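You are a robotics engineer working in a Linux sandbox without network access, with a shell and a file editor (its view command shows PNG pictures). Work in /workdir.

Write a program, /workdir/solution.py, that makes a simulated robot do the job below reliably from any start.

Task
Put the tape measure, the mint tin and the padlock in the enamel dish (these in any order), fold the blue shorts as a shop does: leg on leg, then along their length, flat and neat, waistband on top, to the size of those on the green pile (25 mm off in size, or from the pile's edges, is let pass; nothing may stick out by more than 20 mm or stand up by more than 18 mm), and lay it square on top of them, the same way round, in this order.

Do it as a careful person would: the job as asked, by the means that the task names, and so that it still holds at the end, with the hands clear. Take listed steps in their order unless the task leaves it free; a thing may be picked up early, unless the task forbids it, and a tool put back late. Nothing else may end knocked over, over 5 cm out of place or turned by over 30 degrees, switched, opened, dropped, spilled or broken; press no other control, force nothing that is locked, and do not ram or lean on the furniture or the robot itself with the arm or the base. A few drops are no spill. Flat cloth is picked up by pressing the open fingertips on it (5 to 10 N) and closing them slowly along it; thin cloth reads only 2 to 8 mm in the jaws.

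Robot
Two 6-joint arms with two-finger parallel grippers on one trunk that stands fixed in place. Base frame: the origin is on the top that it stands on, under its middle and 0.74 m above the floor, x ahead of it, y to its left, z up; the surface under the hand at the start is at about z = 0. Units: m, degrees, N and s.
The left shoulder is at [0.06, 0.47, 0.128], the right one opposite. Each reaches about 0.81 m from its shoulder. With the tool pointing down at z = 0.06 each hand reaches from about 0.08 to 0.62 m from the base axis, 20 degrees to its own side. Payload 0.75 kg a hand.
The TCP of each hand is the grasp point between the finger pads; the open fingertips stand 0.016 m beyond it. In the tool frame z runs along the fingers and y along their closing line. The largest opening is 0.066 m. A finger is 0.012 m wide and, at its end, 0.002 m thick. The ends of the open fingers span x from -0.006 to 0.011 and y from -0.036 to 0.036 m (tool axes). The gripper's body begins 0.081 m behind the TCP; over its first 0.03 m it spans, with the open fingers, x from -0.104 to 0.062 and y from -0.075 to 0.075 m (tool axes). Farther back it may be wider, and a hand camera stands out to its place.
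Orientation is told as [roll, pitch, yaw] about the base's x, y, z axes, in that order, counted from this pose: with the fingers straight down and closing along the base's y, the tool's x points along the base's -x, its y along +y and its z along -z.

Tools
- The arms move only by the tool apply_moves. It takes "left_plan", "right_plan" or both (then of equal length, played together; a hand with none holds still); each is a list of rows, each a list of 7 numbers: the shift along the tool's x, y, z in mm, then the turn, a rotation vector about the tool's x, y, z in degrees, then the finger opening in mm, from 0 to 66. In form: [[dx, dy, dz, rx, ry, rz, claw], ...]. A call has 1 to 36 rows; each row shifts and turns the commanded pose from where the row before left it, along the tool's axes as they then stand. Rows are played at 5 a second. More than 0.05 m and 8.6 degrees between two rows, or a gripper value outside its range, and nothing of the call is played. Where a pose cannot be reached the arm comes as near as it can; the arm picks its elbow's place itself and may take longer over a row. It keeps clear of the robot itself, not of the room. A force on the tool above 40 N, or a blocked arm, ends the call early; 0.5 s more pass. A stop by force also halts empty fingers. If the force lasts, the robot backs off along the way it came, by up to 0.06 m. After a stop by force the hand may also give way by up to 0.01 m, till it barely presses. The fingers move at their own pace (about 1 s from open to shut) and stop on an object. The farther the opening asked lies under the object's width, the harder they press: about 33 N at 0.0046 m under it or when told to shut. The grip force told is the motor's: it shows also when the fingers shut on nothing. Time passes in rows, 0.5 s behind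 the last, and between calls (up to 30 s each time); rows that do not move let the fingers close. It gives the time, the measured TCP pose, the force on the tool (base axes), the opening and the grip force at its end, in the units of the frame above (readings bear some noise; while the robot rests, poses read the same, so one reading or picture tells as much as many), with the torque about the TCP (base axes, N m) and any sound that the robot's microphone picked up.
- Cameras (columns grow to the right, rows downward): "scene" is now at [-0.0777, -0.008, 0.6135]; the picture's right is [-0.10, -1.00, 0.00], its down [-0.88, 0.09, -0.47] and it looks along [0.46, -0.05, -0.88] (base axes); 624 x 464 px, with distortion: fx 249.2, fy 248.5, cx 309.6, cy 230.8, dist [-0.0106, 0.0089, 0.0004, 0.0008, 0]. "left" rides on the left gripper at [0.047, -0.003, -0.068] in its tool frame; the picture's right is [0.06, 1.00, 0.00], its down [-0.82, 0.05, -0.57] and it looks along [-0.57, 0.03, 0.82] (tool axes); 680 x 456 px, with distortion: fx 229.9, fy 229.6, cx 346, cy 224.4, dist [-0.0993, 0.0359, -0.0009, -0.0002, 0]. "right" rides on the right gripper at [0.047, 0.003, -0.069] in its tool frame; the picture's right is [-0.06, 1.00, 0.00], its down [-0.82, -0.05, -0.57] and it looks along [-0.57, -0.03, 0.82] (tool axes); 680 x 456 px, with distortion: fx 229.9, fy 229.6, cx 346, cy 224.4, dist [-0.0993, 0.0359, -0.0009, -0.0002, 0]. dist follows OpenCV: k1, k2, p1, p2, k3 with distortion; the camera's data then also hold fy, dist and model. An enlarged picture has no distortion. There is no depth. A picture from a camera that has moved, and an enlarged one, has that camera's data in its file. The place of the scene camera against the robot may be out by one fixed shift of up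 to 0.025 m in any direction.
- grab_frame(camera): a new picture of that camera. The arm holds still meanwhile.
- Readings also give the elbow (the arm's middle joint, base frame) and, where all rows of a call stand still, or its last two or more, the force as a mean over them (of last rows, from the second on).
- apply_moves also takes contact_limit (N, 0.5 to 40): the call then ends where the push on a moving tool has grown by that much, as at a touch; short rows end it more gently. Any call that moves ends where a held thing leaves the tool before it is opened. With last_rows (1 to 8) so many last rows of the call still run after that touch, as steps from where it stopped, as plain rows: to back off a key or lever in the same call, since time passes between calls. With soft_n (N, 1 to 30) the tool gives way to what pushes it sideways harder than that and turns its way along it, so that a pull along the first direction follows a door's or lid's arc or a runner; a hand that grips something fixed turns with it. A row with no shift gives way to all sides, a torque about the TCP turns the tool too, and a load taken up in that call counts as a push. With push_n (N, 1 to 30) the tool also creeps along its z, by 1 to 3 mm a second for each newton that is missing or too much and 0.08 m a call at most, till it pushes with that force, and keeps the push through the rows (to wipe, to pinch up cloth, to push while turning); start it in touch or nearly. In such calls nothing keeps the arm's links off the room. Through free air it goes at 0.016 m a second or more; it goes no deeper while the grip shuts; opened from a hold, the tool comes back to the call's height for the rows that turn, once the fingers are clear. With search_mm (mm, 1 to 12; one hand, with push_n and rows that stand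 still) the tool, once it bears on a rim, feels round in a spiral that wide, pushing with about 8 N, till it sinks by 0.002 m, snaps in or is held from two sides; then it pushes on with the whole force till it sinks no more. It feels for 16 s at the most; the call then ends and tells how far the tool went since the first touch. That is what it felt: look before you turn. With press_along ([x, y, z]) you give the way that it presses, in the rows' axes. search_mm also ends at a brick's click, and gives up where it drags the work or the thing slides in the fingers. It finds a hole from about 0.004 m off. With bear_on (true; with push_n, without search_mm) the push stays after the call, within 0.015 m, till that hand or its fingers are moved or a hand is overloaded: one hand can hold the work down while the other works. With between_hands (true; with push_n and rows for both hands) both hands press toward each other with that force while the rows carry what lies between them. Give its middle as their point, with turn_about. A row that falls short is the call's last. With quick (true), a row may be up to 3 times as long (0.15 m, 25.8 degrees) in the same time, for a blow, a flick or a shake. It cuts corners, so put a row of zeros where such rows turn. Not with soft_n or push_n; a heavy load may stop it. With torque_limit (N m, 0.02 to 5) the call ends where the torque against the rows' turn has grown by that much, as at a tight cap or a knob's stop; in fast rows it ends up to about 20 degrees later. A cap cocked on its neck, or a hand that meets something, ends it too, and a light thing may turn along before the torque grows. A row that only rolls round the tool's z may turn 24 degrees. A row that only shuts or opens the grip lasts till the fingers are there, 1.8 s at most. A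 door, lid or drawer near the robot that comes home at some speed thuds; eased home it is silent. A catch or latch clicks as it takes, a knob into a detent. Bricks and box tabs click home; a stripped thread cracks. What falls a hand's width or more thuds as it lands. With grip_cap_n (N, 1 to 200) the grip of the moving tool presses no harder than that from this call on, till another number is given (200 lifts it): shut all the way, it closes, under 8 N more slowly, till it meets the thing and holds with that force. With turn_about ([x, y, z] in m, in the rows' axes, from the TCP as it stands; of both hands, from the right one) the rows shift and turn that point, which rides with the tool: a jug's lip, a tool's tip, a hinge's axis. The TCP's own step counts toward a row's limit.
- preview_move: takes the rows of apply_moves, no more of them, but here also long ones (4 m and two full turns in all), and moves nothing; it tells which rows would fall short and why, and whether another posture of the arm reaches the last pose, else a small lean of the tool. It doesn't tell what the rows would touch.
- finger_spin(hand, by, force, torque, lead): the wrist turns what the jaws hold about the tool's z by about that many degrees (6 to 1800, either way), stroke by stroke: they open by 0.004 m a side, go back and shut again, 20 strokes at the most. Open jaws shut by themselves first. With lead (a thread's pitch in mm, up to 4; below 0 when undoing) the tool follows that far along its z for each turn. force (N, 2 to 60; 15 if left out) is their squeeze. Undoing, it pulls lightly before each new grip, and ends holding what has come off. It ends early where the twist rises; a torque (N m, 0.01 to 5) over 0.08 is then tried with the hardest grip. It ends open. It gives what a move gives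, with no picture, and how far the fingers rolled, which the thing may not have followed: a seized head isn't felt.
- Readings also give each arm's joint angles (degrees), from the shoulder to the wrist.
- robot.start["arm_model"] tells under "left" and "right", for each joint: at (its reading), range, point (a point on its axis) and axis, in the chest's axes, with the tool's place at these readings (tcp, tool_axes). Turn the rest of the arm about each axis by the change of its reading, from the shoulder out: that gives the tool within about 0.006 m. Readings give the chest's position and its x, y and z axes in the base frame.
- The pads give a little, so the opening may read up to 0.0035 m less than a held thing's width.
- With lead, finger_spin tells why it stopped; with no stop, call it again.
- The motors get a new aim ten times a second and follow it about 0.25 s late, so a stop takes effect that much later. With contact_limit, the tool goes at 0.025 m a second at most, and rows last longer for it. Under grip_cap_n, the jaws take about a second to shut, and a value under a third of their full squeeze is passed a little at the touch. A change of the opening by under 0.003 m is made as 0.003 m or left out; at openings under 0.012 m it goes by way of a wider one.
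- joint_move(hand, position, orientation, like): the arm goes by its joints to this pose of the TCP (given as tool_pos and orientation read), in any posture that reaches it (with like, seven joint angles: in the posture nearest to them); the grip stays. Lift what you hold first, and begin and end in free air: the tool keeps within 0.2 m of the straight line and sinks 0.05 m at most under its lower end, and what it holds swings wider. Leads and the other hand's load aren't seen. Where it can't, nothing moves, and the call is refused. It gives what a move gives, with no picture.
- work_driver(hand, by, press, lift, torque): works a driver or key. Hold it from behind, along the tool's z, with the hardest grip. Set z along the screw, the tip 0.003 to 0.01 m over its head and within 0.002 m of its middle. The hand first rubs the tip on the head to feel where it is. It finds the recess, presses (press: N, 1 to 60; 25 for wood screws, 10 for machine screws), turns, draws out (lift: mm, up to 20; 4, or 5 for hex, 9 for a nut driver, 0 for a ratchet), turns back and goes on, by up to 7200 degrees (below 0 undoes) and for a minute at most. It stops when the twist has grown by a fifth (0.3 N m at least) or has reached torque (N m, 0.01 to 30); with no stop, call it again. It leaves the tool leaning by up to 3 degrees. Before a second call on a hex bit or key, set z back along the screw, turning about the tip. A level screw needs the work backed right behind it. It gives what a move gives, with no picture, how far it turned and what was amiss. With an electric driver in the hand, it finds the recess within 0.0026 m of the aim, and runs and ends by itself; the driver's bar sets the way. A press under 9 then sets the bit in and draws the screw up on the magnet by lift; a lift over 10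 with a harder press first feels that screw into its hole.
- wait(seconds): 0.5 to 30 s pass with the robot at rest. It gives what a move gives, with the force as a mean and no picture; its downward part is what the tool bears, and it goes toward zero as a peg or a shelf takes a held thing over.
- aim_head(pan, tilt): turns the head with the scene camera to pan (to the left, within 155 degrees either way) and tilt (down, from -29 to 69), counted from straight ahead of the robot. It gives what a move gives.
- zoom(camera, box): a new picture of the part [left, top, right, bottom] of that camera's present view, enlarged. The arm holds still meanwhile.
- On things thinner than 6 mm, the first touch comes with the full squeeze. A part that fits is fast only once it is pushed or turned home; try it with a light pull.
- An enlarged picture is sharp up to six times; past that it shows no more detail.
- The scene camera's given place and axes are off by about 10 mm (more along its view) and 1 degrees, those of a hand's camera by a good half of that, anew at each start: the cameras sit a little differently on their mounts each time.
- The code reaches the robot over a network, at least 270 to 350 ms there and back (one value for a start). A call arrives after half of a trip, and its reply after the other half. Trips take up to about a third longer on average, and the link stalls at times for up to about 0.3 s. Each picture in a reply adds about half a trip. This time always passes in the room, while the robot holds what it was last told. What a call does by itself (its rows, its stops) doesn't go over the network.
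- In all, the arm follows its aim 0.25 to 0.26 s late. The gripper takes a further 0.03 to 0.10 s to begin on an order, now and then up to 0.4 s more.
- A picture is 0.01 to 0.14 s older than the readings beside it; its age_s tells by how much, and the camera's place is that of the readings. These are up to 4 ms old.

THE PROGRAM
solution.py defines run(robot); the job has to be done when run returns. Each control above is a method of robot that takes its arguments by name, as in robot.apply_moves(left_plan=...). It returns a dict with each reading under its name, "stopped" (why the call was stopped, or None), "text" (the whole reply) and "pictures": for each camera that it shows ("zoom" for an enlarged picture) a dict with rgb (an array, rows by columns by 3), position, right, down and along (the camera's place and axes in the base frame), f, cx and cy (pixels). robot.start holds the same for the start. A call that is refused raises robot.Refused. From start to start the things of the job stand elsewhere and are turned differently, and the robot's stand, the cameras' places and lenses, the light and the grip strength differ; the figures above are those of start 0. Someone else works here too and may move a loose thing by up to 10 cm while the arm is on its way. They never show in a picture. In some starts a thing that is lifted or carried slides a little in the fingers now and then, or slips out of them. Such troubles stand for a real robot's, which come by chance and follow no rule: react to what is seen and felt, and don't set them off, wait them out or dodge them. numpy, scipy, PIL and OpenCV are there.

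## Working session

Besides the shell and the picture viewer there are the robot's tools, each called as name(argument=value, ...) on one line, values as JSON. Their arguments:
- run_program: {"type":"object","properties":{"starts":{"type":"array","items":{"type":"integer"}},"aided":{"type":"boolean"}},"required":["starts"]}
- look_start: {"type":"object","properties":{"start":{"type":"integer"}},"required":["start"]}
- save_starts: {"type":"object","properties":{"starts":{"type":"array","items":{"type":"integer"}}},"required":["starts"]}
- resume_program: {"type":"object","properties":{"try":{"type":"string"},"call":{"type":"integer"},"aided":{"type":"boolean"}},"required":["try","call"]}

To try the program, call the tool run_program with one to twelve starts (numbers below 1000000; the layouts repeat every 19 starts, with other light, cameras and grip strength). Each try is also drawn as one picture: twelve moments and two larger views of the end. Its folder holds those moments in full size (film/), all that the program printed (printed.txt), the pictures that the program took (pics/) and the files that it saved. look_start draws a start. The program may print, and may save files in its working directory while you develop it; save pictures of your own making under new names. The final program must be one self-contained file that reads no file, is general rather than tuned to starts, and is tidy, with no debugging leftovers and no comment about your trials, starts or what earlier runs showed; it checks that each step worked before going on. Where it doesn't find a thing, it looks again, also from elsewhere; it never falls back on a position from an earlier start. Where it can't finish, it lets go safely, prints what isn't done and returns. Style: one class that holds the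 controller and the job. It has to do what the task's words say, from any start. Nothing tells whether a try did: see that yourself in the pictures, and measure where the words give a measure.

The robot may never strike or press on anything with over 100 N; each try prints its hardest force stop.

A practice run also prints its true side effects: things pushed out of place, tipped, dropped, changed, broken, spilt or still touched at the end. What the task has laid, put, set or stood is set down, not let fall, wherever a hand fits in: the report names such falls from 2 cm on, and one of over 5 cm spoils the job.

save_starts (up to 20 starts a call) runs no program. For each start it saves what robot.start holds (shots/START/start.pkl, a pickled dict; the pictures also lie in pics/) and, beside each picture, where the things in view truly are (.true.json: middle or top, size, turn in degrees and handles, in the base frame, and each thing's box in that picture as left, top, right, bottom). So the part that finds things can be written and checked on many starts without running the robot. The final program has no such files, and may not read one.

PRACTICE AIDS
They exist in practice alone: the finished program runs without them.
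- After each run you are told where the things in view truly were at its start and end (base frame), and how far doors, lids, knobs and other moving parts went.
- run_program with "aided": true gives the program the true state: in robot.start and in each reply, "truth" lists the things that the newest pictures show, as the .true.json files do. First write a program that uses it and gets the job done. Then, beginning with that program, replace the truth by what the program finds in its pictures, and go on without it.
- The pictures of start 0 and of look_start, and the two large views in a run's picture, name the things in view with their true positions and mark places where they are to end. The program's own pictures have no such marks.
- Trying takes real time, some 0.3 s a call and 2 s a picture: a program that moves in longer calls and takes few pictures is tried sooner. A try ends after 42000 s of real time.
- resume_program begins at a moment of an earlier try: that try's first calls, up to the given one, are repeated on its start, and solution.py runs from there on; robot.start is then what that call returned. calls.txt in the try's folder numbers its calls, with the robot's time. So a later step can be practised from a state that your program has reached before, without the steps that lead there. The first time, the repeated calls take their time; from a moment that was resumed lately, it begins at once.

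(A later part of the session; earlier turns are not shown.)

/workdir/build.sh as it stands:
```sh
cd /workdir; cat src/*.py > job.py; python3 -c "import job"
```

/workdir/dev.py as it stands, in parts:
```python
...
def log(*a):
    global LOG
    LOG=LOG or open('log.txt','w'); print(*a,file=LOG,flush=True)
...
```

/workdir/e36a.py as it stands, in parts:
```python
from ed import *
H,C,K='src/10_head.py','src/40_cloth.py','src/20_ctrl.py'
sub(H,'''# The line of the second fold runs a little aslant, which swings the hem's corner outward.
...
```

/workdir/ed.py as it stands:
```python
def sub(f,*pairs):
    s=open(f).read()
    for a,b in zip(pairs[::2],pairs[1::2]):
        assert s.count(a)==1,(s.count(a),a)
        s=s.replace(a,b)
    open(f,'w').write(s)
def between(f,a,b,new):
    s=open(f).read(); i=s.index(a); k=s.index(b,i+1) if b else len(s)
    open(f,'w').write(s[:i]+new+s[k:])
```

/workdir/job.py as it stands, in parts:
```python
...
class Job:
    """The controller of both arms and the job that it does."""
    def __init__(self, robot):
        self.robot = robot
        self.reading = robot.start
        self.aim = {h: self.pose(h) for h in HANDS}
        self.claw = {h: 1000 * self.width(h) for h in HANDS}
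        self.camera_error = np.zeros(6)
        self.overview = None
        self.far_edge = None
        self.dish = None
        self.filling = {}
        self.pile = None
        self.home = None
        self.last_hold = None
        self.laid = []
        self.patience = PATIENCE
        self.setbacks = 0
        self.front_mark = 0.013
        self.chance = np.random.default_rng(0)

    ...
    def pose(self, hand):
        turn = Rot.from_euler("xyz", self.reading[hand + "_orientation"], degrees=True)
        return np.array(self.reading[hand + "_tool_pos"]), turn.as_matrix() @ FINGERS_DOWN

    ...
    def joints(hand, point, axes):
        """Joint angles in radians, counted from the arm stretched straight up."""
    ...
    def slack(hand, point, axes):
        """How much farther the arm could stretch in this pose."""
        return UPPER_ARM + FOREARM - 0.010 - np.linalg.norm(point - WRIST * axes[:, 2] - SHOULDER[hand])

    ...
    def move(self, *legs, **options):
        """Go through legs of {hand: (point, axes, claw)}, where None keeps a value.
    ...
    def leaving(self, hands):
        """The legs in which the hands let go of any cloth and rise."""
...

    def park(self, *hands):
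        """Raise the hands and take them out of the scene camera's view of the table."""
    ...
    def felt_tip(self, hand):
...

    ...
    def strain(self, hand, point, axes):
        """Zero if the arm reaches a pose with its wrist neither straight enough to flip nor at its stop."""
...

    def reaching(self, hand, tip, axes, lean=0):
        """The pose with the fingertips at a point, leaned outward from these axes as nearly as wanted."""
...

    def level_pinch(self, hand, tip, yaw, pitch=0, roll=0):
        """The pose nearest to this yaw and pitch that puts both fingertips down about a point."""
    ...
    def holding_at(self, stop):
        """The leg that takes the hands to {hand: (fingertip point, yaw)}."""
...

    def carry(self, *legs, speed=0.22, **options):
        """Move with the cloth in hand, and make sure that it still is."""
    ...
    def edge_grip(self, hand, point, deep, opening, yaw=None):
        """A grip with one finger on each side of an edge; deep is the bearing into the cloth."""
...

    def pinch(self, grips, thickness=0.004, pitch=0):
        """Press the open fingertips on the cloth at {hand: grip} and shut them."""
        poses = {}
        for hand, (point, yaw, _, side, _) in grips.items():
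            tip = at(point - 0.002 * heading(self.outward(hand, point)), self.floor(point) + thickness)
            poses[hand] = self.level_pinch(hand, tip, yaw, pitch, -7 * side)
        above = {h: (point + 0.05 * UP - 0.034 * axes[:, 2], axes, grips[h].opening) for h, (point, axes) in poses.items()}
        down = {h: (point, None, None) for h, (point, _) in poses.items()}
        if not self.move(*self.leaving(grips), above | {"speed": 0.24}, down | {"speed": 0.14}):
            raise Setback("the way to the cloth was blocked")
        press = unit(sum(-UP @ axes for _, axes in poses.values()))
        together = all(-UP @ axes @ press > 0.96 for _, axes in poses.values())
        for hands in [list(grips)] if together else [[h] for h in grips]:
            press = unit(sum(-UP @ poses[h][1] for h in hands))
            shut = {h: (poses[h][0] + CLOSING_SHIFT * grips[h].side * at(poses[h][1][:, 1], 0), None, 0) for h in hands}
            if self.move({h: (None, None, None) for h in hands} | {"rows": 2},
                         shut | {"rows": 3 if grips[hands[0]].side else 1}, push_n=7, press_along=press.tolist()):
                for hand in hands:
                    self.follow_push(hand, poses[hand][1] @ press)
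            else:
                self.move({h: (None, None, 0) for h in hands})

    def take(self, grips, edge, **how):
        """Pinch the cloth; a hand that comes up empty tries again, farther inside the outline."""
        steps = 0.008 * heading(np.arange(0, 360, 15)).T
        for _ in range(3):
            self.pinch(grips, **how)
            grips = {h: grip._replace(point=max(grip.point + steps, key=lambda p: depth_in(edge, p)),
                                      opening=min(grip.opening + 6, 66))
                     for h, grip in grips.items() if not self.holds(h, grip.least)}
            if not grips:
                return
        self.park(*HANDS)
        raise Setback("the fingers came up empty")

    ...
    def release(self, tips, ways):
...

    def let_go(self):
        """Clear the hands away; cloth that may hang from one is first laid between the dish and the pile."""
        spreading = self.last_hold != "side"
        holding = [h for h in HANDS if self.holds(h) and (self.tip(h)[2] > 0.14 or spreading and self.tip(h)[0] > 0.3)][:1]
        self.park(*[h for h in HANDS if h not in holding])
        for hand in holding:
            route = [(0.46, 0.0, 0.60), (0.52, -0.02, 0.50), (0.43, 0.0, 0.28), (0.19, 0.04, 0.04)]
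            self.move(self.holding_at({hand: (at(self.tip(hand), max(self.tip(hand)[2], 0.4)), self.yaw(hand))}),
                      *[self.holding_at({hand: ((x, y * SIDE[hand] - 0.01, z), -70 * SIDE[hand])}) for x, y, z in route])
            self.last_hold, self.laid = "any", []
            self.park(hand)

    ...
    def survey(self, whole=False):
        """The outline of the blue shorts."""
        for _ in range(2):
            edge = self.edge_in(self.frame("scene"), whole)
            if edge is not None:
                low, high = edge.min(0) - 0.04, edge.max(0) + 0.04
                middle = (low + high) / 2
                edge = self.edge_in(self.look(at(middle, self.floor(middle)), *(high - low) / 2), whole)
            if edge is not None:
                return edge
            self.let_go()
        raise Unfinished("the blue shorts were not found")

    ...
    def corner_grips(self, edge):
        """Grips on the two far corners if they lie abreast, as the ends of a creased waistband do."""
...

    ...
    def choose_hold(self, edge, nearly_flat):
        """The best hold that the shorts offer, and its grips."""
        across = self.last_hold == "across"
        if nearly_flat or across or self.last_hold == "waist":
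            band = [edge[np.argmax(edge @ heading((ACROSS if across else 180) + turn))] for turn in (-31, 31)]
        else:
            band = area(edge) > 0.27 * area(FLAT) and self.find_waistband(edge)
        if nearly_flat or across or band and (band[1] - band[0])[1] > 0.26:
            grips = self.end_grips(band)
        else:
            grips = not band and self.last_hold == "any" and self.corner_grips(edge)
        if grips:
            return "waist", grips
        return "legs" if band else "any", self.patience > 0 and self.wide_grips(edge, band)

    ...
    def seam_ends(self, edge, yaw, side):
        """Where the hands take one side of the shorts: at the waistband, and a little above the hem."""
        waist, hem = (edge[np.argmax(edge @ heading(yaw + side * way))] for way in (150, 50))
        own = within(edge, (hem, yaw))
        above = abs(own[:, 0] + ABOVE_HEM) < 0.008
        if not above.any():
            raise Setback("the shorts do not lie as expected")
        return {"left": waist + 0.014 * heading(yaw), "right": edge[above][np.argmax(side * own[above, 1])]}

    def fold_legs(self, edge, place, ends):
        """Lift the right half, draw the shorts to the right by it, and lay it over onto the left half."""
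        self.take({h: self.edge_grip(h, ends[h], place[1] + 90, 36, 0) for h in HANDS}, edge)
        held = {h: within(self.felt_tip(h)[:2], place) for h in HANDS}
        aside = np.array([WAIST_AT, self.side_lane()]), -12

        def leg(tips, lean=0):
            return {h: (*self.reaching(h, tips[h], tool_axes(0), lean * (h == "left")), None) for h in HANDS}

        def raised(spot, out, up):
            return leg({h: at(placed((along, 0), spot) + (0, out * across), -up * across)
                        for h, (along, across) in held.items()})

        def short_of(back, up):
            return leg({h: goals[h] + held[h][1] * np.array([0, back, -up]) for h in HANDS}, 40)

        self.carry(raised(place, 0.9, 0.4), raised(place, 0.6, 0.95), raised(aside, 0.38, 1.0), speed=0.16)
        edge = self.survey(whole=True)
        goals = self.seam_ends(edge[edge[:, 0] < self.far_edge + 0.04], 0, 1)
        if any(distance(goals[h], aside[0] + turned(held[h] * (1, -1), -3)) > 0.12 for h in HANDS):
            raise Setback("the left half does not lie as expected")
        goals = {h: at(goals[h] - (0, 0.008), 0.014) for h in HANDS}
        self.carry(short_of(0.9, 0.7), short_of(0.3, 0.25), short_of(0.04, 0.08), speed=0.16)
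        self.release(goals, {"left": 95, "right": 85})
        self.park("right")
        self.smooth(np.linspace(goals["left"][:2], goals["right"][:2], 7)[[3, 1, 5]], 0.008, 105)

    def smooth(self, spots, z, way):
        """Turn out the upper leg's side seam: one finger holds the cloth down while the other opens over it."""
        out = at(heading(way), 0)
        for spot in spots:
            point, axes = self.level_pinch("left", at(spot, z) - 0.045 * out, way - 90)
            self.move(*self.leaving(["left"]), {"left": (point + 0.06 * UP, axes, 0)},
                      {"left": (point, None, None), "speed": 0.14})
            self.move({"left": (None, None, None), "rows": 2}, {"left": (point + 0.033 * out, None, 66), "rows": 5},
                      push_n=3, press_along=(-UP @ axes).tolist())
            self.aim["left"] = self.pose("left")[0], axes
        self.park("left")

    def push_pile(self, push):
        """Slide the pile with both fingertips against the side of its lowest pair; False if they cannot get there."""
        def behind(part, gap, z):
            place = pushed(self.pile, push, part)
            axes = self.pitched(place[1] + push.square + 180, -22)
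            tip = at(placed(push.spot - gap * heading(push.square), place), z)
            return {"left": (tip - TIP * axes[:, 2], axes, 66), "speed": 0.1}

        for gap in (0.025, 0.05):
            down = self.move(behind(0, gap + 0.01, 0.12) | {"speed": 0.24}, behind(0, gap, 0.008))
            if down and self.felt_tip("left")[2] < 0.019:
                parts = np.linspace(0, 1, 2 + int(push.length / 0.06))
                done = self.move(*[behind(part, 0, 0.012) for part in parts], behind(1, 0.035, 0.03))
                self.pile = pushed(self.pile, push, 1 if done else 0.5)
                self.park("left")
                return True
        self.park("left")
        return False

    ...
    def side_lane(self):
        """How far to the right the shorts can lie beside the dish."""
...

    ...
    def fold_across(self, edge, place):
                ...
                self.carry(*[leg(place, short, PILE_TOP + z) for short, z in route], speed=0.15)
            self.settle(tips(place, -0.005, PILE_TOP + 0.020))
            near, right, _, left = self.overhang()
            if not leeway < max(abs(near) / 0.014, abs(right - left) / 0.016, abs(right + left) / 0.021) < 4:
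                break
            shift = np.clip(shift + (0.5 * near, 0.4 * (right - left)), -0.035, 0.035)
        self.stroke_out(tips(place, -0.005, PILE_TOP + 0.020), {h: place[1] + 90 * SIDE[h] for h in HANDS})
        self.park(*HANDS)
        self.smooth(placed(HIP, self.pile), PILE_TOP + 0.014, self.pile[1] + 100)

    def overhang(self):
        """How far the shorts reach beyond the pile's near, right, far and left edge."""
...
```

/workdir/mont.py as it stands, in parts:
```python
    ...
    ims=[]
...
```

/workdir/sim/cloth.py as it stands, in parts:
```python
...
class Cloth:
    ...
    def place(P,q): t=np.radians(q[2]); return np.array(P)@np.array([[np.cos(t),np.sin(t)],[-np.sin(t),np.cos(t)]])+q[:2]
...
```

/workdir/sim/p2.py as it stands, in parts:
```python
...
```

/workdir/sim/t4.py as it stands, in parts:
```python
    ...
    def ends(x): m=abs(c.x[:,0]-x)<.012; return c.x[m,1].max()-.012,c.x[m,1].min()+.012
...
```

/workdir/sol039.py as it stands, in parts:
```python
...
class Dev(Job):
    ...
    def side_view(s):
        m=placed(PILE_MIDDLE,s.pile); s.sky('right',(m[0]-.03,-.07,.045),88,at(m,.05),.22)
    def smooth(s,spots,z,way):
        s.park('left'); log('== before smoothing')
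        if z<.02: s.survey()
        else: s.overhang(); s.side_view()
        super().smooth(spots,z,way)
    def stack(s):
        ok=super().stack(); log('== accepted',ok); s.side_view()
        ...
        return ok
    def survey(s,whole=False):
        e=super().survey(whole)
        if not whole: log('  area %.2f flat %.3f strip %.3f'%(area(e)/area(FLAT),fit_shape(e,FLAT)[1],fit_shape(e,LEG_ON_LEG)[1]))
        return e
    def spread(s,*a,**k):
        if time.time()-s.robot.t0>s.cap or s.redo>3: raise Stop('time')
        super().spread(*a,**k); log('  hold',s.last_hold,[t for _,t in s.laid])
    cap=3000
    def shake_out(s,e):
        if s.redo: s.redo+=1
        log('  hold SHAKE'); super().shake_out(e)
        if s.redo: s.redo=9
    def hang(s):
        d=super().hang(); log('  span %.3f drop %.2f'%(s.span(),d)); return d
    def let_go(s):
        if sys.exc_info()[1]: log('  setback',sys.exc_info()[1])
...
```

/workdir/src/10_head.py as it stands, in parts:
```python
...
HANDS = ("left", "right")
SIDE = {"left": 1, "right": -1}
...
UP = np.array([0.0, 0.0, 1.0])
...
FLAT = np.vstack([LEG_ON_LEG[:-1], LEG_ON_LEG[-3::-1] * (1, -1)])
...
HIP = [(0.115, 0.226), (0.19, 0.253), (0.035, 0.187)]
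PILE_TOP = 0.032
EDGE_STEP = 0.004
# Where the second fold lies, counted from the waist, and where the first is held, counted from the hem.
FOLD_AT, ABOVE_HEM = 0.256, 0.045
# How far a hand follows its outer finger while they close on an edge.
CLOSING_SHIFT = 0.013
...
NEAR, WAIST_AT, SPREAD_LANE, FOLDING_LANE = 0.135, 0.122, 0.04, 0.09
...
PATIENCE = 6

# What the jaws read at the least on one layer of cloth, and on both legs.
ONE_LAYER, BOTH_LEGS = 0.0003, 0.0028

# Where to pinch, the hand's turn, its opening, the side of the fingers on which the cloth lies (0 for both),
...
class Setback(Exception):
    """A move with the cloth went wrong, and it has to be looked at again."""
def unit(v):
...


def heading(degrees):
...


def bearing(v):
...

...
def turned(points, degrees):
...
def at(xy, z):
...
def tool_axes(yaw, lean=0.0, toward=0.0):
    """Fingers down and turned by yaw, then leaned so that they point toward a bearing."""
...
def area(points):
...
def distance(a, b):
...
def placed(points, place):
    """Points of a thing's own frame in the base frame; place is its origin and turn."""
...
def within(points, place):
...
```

View /workdir/v/a.png

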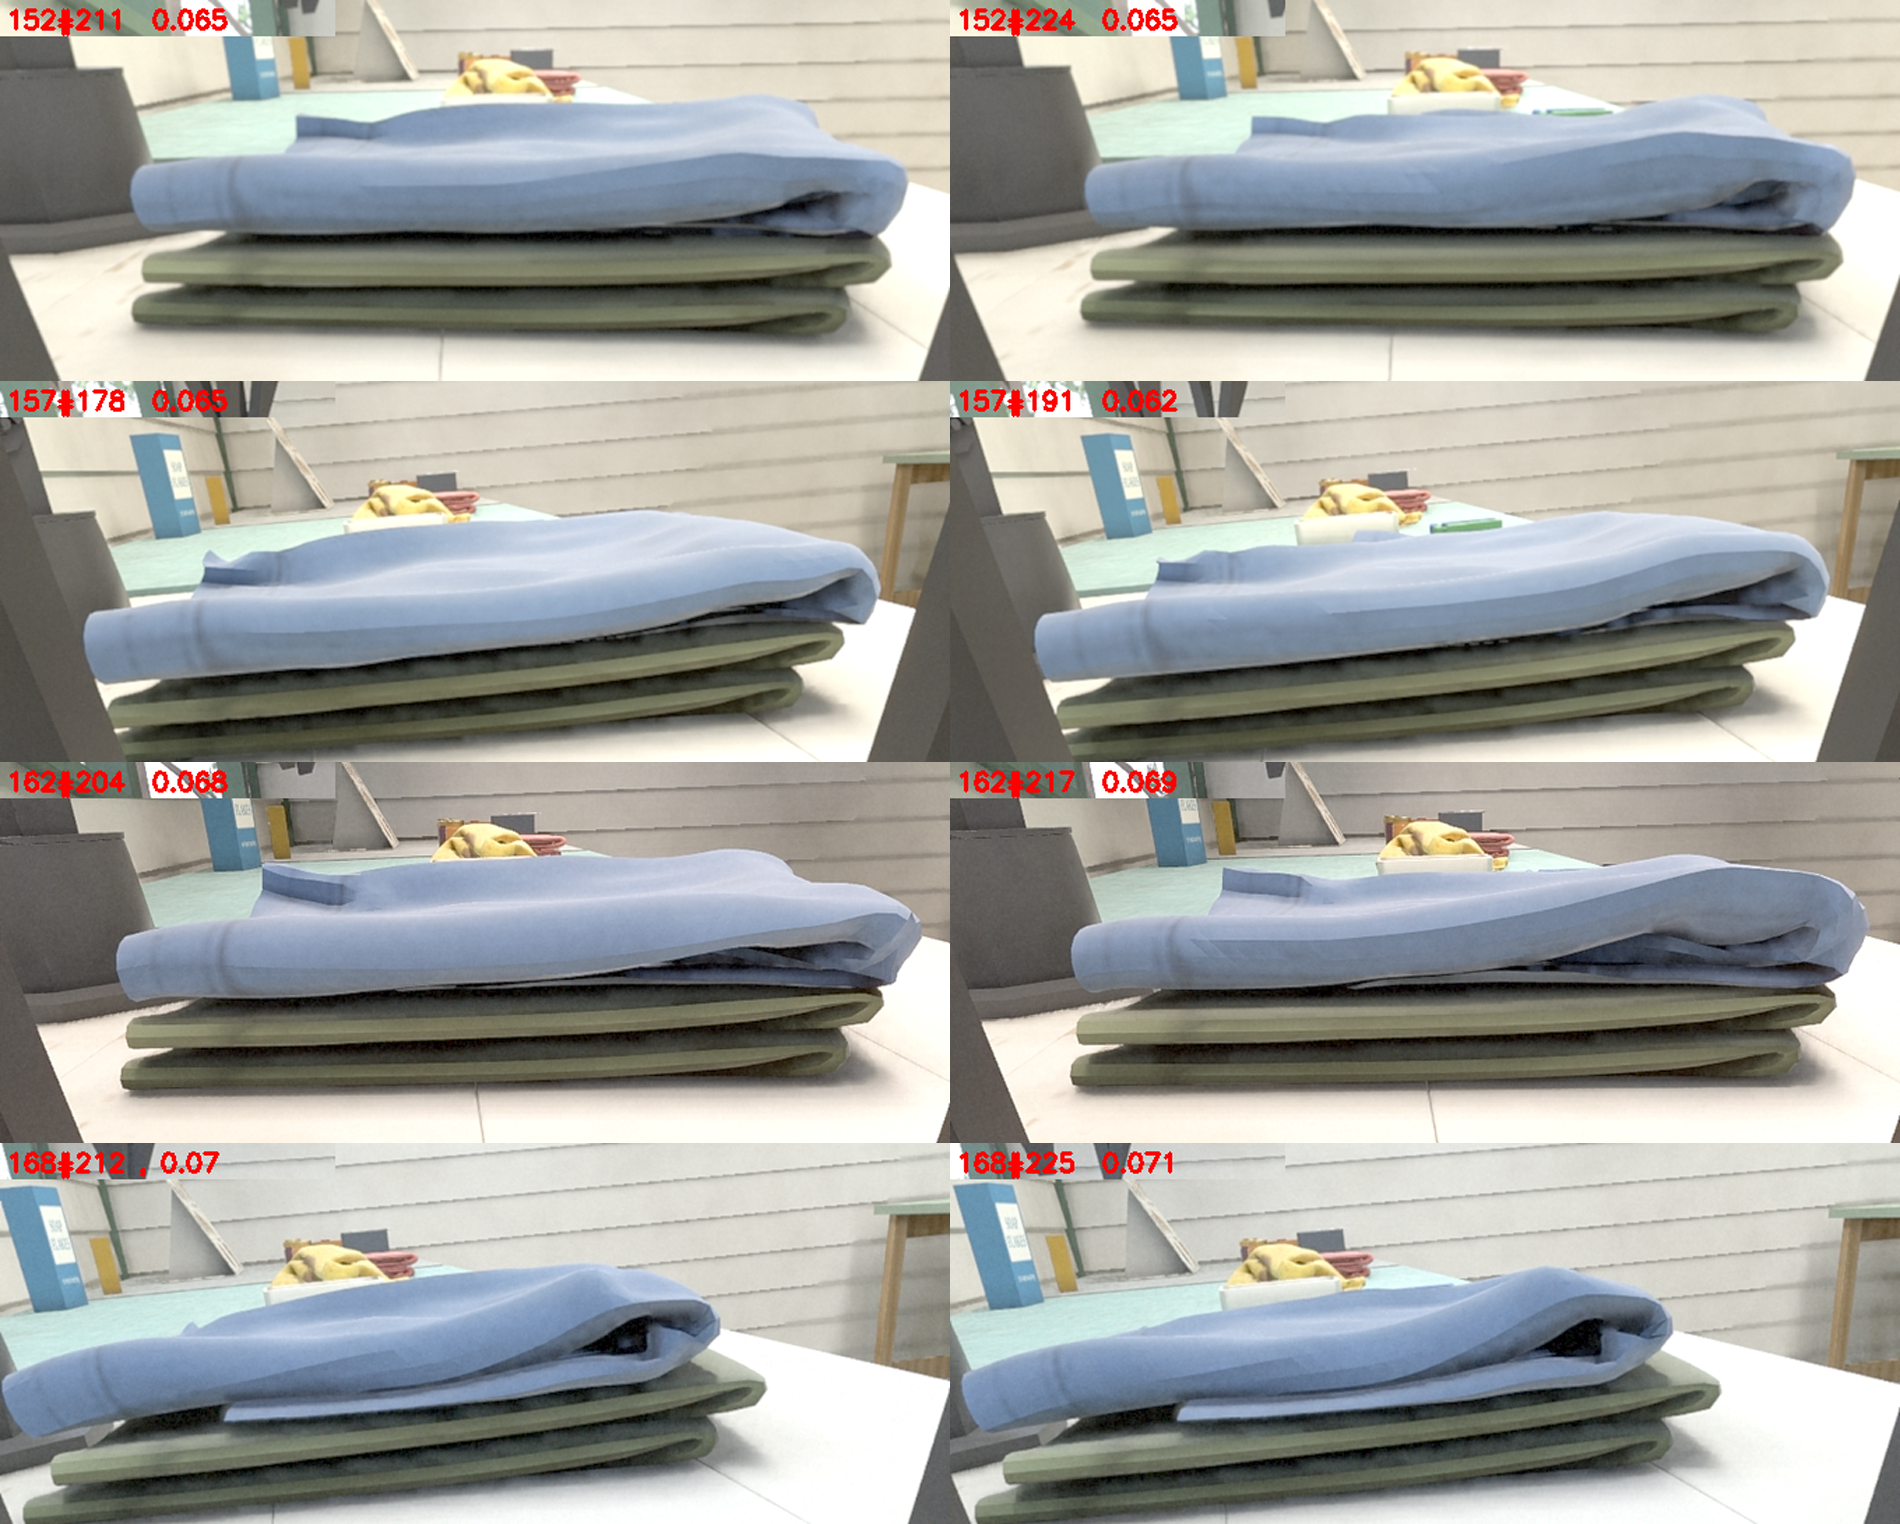

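```bash
cd /workdir && export OMP_NUM_THREADS=1 && cp -r src src_039 && python3 - <<'E'
from ed import *
f='src/40_cloth.py'
sub(f,'''            route = [(0.46, 0.0, 0.60), (0.52, -0.02, 0.50), (0.43, 0.0, 0.28), (0.19, 0.04, 0.04)]
''','''            route = [(0.37, 0.06, 0.65), (0.43, 0.0, 0.42), (0.38, 0.0, 0.24), (0.20, 0.04, 0.04)]
''','''            self.last_hold, self.laid = "any", []
''','''            self.last_hold, self.laid, self.patience = "any", [], PATIENCE
''','''        self.patience = PATIENCE
        self.let_go()
''','''        self.let_go()
''',
'CLOSING_SHIFT * grips[h].side * at(poses[h][1][:, 1], 0), None, 0) for h in hands}','CLOSING_SHIFT * np.sign(grips[h].side) * at(poses[h][1][:, 1], 0), None, 0)\n                    for h in hands}',
'''                                      opening=min(grip.opening + 6, 66))
''','''                                      opening=min(grip.opening + 6, 66), side=1.5 * grip.side)
''',
'''            grips = not band and self.last_hold == "any" and self.corner_grips(edge)
''','''            pleated = self.last_hold == "legs" and area(edge) > 0.55 * area(FLAT)
            grips = (pleated or not band and self.last_hold == "any") and self.corner_grips(edge)
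''',
'waist + 0.014 * heading(yaw)','waist + BELOW_WAIST * heading(yaw)')
between(f,'    def fold_legs(','    def push_pile(','''    def fold_legs(self, edge, place, ends):
        """Lift the right half, draw the shorts to the right by it, and lay it over onto the left half."""
        self.take({h: self.edge_grip(h, ends[h], place[1] + 90, 36, 0)._replace(least=TWO_LAYERS) for h in HANDS}, edge)
        held = {h: within(self.felt_tip(h)[:2], place) for h in HANDS}
        aside, span = (np.array([WAIST_AT, self.side_lane()]), -12), max(self.span(), SEAM_SPAN) + 0.012

        def taut(tips):
            # A slack seam would flop over and end up folded back.
            return tips | {"right": tips["left"] + span * unit(tips["right"] - tips["left"])}

        def leg(tips, lean=0, pitch=0):
            tips = taut(tips)
            return {"left": (*self.reaching("left", tips["left"], tool_axes(0, pitch, 180), lean), None),
                    "right": (*self.reaching("right", tips["right"], tool_axes(0)), None)}

        def raised(spot, out, up, pitch=0):
            return leg({h: at(placed((along, 0), spot) + (0, out * across), -up * across)
                        for h, (along, across) in held.items()}, pitch=pitch)

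        def short_of(back, up):
            return leg({h: goals[h] + held[h][1] * np.array([0, back, -up]) for h in HANDS}, 40)

        # The pitch takes the left wrist out of the view of the other end of the waistband.
        self.carry(raised(place, 0.9, 0.4), raised(place, 0.6, 0.95, 5), raised(aside, 0.38, 1.0, 14), speed=0.16)
        edge = self.survey(whole=True)
        goals = self.seam_ends(edge[edge[:, 0] < self.far_edge + 0.04], 0, 1)
        if any(distance(goals[h], aside[0] + turned(held[h] * (1, -1), -3)) > 0.12 for h in HANDS):
            raise Setback("the left half does not lie as expected")
        goals = taut({h: at(goals[h] - (0, 0.006), 0.014) for h in HANDS})
        self.carry(short_of(0.9, 0.8), short_of(0.3, 0.3), short_of(0.04, 0.08), speed=0.16)
        self.release(goals, {"left": 95, "right": 85})
        self.park(*HANDS)

    def smooth_hip(self):
        """Turn out the side seam on top of the pile: one finger holds the cloth while the other opens over it."""
        out = at(heading(self.pile[1] + 100), 0)
        for spot in placed(HIP, self.pile):
            point, axes = self.level_pinch("left", at(spot, PILE_TOP + 0.014) - 0.045 * out, bearing(out) - 90, roll=-5)
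            self.move(*self.leaving(["left"]), {"left": (point + 0.06 * UP, axes, 0)},
                      {"left": (point, None, None), "speed": 0.14})
            self.move({"left": (None, None, None), "rows": 2}, {"left": (point + 0.033 * axes[:, 1], None, 66), "rows": 5},
                      push_n=3, press_along=(-UP @ axes).tolist())
            self.aim["left"] = self.pose("left")[0], axes
        self.park("left")

''')
sub(f,'''        self.smooth(placed(HIP, self.pile), PILE_TOP + 0.014, self.pile[1] + 100)
''','''        self.smooth_hip()
''')
sub('src/10_head.py','''# Where the second fold lies, counted from the waist, and where the first is held, counted from the hem.
FOLD_AT, ABOVE_HEM = 0.256, 0.045
''','''# Where the side seam is held for the first fold, and how far apart that is.
BELOW_WAIST, ABOVE_HEM, SEAM_SPAN = 0.026, 0.045, 0.422
# Where the second fold lies, counted from the waist.
FOLD_AT = 0.256
''','''# What the jaws read at the least on one layer of cloth, and on both legs.
ONE_LAYER, BOTH_LEGS = 0.0003, 0.0028
''','''# What the jaws read at the least on one layer of cloth, on two, and on both legs.
ONE_LAYER, TWO_LAYERS, BOTH_LEGS = 0.0003, 0.0016, 0.0028
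''')
sub('sol039.py','''    def smooth(s,spots,z,way):
        s.park('left'); log('== before smoothing')
        if z<.02: s.survey()
        else: s.overhang(); s.side_view()
        super().smooth(spots,z,way)
''','''    def smooth_hip(s):
        s.overhang(); s.side_view(); super().smooth_hip()
''','cap=3000','cap=3300')
E
sh build.sh; python3 - <<'E'
from job import *
np.set_printoptions(precision=3,suppress=True)
j=Job.__new__(Job)
p,a=j.level_pinch('left',np.array([.35,.4,.046]),0,roll=-5); print(a[:,1])
for tip in[(.15,-.24,.16),(.17,-.22,.17),(.14,-.26,.18)]:
  for pitch in(0,14,20):
    p,a=j.reaching('left',np.array(tip),tool_axes(0,pitch,180)); print(tip,pitch,np.degrees(j.joints('left',p,a)).round(),round(j.strain('left',p,a),3),p-.17*a[:,2])
for tip in[(.57,.1,.22),(.4,-.05,.65)]: pass
for h in HANDS:
  for x,y,z in [(0.37, 0.06, 0.65), (0.43, 0.0, 0.42), (0.38, 0.0, 0.24), (0.20, 0.04, 0.04)]:
    p,a,_=j.holding_at({h:((x,y*SIDE[h]-.01,z),-70*SIDE[h])})[h]; print(h,np.degrees(j.joints(h,p,a)).round(),round(j.strain(h,p,a),3),round(j.slack(h,p,a),3))
E
```

```text
[-0.     0.996  0.087]
(0.15, -0.24, 0.16) 0 [-83.  60.  24.   0.  51. -83.] 0 [ 0.133 -0.11   0.292]
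(0.15, -0.24, 0.16) 14 [-78.  61.  23. -22.  53. -65.] 0 [ 0.178 -0.105  0.285]
(0.15, -0.24, 0.16) 20 [-75.  62.  24. -32.  53. -56.] 0 [ 0.196 -0.102  0.276]
(0.17, -0.22, 0.17) 0 [-81.  57.  26.   0.  55. -81.] 0 [ 0.15  -0.097  0.308]
(0.17, -0.22, 0.17) 14 [-76.  59.  24. -21.  57. -65.] 0 [ 0.195 -0.092  0.303]
(0.17, -0.22, 0.17) 20 [-73.  59.  26. -30.  57. -57.] 0 [ 0.213 -0.088  0.294]
(0.14, -0.26, 0.18) 0 [-84.  58.  28.  -0.  39. -84.] 0 [ 0.124 -0.11   0.289]
(0.14, -0.26, 0.18) 14 [-78.  60.  27. -28.  42. -59.] 0 [ 0.168 -0.107  0.282]
(0.14, -0.26, 0.18) 20 [-76.  61.  27. -40.  44. -48.] 0 [ 0.187 -0.106  0.273]
left [-54.  17.  29.  -0.  38.  16.] 0 0.009
left [-52.  33.  26.   0.  64.  18.] 0 0.006
left [-56.  45.  26.  -0.  88.  14.] 0 0.006
left [-72.  37.  75.   0.  67.  -2.] 0 0.117
right [ 52.  16.  28.  -0.  43. -18.] 0 0.008
right [ 51.  32.  26.  -0.  68. -19.] 0 0.006
right [ 55.  43.  29.   0.  90. -15.] 0 0.009
right [72. 34. 81.  0. 65.  2.] 0 0.135
```

```bash
cd /workdir/sim && export OMP_NUM_THREADS=1 && (CONE=8 timeout 560 python3 p2.py 1 7 2>&1 | tail -12 | cut -c1-250); cd ..; cp sol039.py solution.py
```

```text
1 243 96 ['34 right body hits ground', '51 left tip hits ground', '66 left tip hits ground', '94 taut', '98 taut', '102 taut', '107 taut', '111 taut', '144 they do not lie leg on leg', '225 taut'] [[-0.011, -0.012, 0.036, -0.016], [-0.001, -0.018, 0.
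7 249 155 ['37 right body hits ground', '88 taut', '92 taut', '97 taut', '101 taut', '105 taut', '109 taut', '113 taut', '117 taut', '122 taut', '126 taut', '161 they do not lie leg on leg', '227 taut', '231 taut', '235 taut', '239 taut'] [[-0.013, -
```

```bash
cd /workdir && export OMP_NUM_THREADS=1 && grep -n -B3 -A3 "body hits" sim/fake.py | cut -c1-220; python3 - <<'E'
from job import *
np.set_printoptions(precision=3,suppress=True)
j=Job.__new__(Job)
for tip in[(.55,.1,.014),(.57,.1,.014),(.59,.11,.014),(.6,.15,.014)]:
  for first in(None,):
    p,a=j.reaching('right',np.array(tip),tool_axes(0)); B=np.array([p+a@(x,y,-.081) for x in(-.104,.062) for y in(-.075,.075)])
    print(tip,round(np.degrees(np.arccos(-a[2,2]))),B[:,2])
E
grep -h -E "settle r|stroke_out r" runs/039_start1{59,57,63}/log.txt | cut -c1-120 | head -30
```

```text
51-            if abs(q[5])>170: s.note(h+' roll limit')
52-            if abs(q[3])>90 or q[4]<6: s.note(h+' WRIST FLIP')
53-            B=p+BODY@R.T
54:            if any(b[2]<s.ground(b)+.003 for b in B[B[:,2]<.04]): s.note(h+' body hits ground')
55-            t=p+TIP*R[:,2]
56-            if t[2]<s.ground(t)-.004: s.note(h+' tip hits ground')
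57-            L=s.links(h); A=np.vstack([np.linspace(a,b,8) for a,b in zip(L,L[1:])]); pts[h]=np.r_[np.c_[A,np.full(len(A),.035)],np.c_[B,np.full(len(B),.012)],[[*t,.01]]]
(0.55, 0.1, 0.014) 48 [0.087 0.172 0.007 0.091]
(0.57, 0.1, 0.014) 54 [ 0.082  0.172 -0.008  0.083]
(0.59, 0.11, 0.014) 63 [ 0.071  0.17  -0.029  0.07 ]
(0.6, 0.15, 0.014) 63 [ 0.069  0.169 -0.029  0.072]
#120 209.9|1197 settle r p=[ 0.149 -0.078  0.024] e=[-4. -6.  7.] F=[0.0, 8.2, 3.8] w=3.0 
#121 212.1|1223 stroke_out r p=[ 0.149 -0.076  0.025] e=[-5. -4.  8.] F=[-0.4, -0.3, 1.3] w=16.0 
#122 214.0|1247 settle r p=[ 0.116 -0.097  0.019] e=[10. -8. -5.] F=[3.8, 4.3, 7.4] w=16.0 
#139 247.5|1479 settle r p=[0.565 0.106 0.027] e=[ 5. -8. -7.] F=[-5.0, -6.9, 3.2] w=2.5 
#140 253.3|1557 stroke_out r p=[0.563 0.109 0.029] e=[ 3. -5. -5.] F=[-2.0, -4.3, 4.2] w=15.5 
#141 254.7|1576 settle r p=[0.555 0.118 0.028] e=[ 16. -13.   1.] F=[-2.9, -7.3, 7.7] w=15.5 
#194 364.0|2200 settle r p=[0.425 0.175 0.061] e=[-13.   4. -15.] F=[-7.5, -7.0, 0.4] w=2.0 
#196 365.6|2235 stroke_out r p=[0.428 0.174 0.062] e=[-11.   3. -14.] F=[-6.2, -7.6, 0.3] w=16.0 
#197 367.2|2275 settle r p=[0.423 0.125 0.047] e=[ -6.   1. -29.] F=[4.4, 6.6, -1.9] w=16.0 
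#112 179.6|916 settle r p=[ 0.151 -0.087  0.025] e=[-3. -6. 10.] F=[-0.5, 6.5, 9.3] w=2.4 
#113 186.3|988 stroke_out r p=[ 0.151 -0.097  0.017] e=[ -2. -15.   2.] F=[-0.8, 0.8, 1.3] w=16.5 
#114 188.4|1008 settle r p=[ 0.108 -0.101  0.017] e=[  0. -17.  -5.] F=[0.0, 2.2, -1.8] w=15.8 
#129 218.1|1218 settle r p=[0.556 0.104 0.021] e=[ -1.  -7. -12.] F=[-5.6, -6.7, 0.7] w=1.3 
#130 219.3|1238 stroke_out r p=[0.556 0.106 0.024] e=[ -1.  -5. -10.] F=[-4.5, -7.2, 2.1] w=16.5 
#131 221.0|1257 settle r p=[0.537 0.13  0.028] e=[-1. -3. -3.] F=[2.2, 0.9, 1.3] w=16.5 
#167 303.1|1649 settle r p=[0.44  0.168 0.058] e=[-13.   3. -18.] F=[-5.5, -4.0, 0.2] w=4.2 
#169 305.6|1693 stroke_out r p=[0.448 0.165 0.06 ] e=[ -5.  -0. -16.] F=[0.9, 2.1, 1.6] w=16.3 
#170 307.3|1716 settle r p=[0.439 0.12  0.046] e=[ -5.  -1. -30.] F=[4.8, 5.8, -1.8] w=16.3 
#122 218.2|1316 settle r p=[ 0.151 -0.083  0.022] e=[-2. -7.  6.] F=[-0.2, 10.4, 2.0] w=1.7 
#123 219.4|1328 stroke_out r p=[ 0.152 -0.089  0.018] e=[ -2. -12.   2.] F=[-0.6, 4.1, 8.1] w=15.2 
#124 220.9|1342 settle r p=[ 0.112 -0.094  0.019] e=[  5. -13.  -3.] F=[0.7, 8.0, -1.3] w=15.8 
#139 251.6|1529 settle r p=[0.547 0.089 0.029] e=[ 5. -9. -4.] F=[-5.6, -7.5, 4.7] w=2.3 
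#140 253.2|1549 stroke_out r p=[0.545 0.094 0.03 ] e=[ 3. -5. -3.] F=[-0.5, -2.1, 4.2] w=15.8 
#141 254.8|1570 settle r p=[0.546 0.126 0.03 ] e=[10. -8.  6.] F=[-1.7, -6.0, 7.6] w=15.8 
#181 345.4|2174 settle r p=[0.413 0.205 0.063] e=[-12.  -1. -11.] F=[-3.8, -2.5, 2.3] w=3.6 
#183 347.5|2220 stroke_out r p=[0.416 0.204 0.065] e=[-9. -2. -9.] F=[-3.7, -3.4, 2.2] w=15.5 
#184 349.1|2254 settle r p=[0.414 0.157 0.042] e=[ -4.  -4. -26.] F=[3.5, 4.7, -4.5] w=15.8 
```

```bash
cd /workdir && python3 - <<'E'
from ed import *
sub('src/40_cloth.py','''goals = taut({h: at(goals[h] - (0, 0.006), 0.014) for h in HANDS})''','''goals = taut({h: at(goals[h] - (0, 0.006), z) for h, z in zip(HANDS, (0.014, 0.022))})''')
E
sh build.sh; cp sol039.py solution.py; python3 -c "import job"
```

```text
(no output)
```

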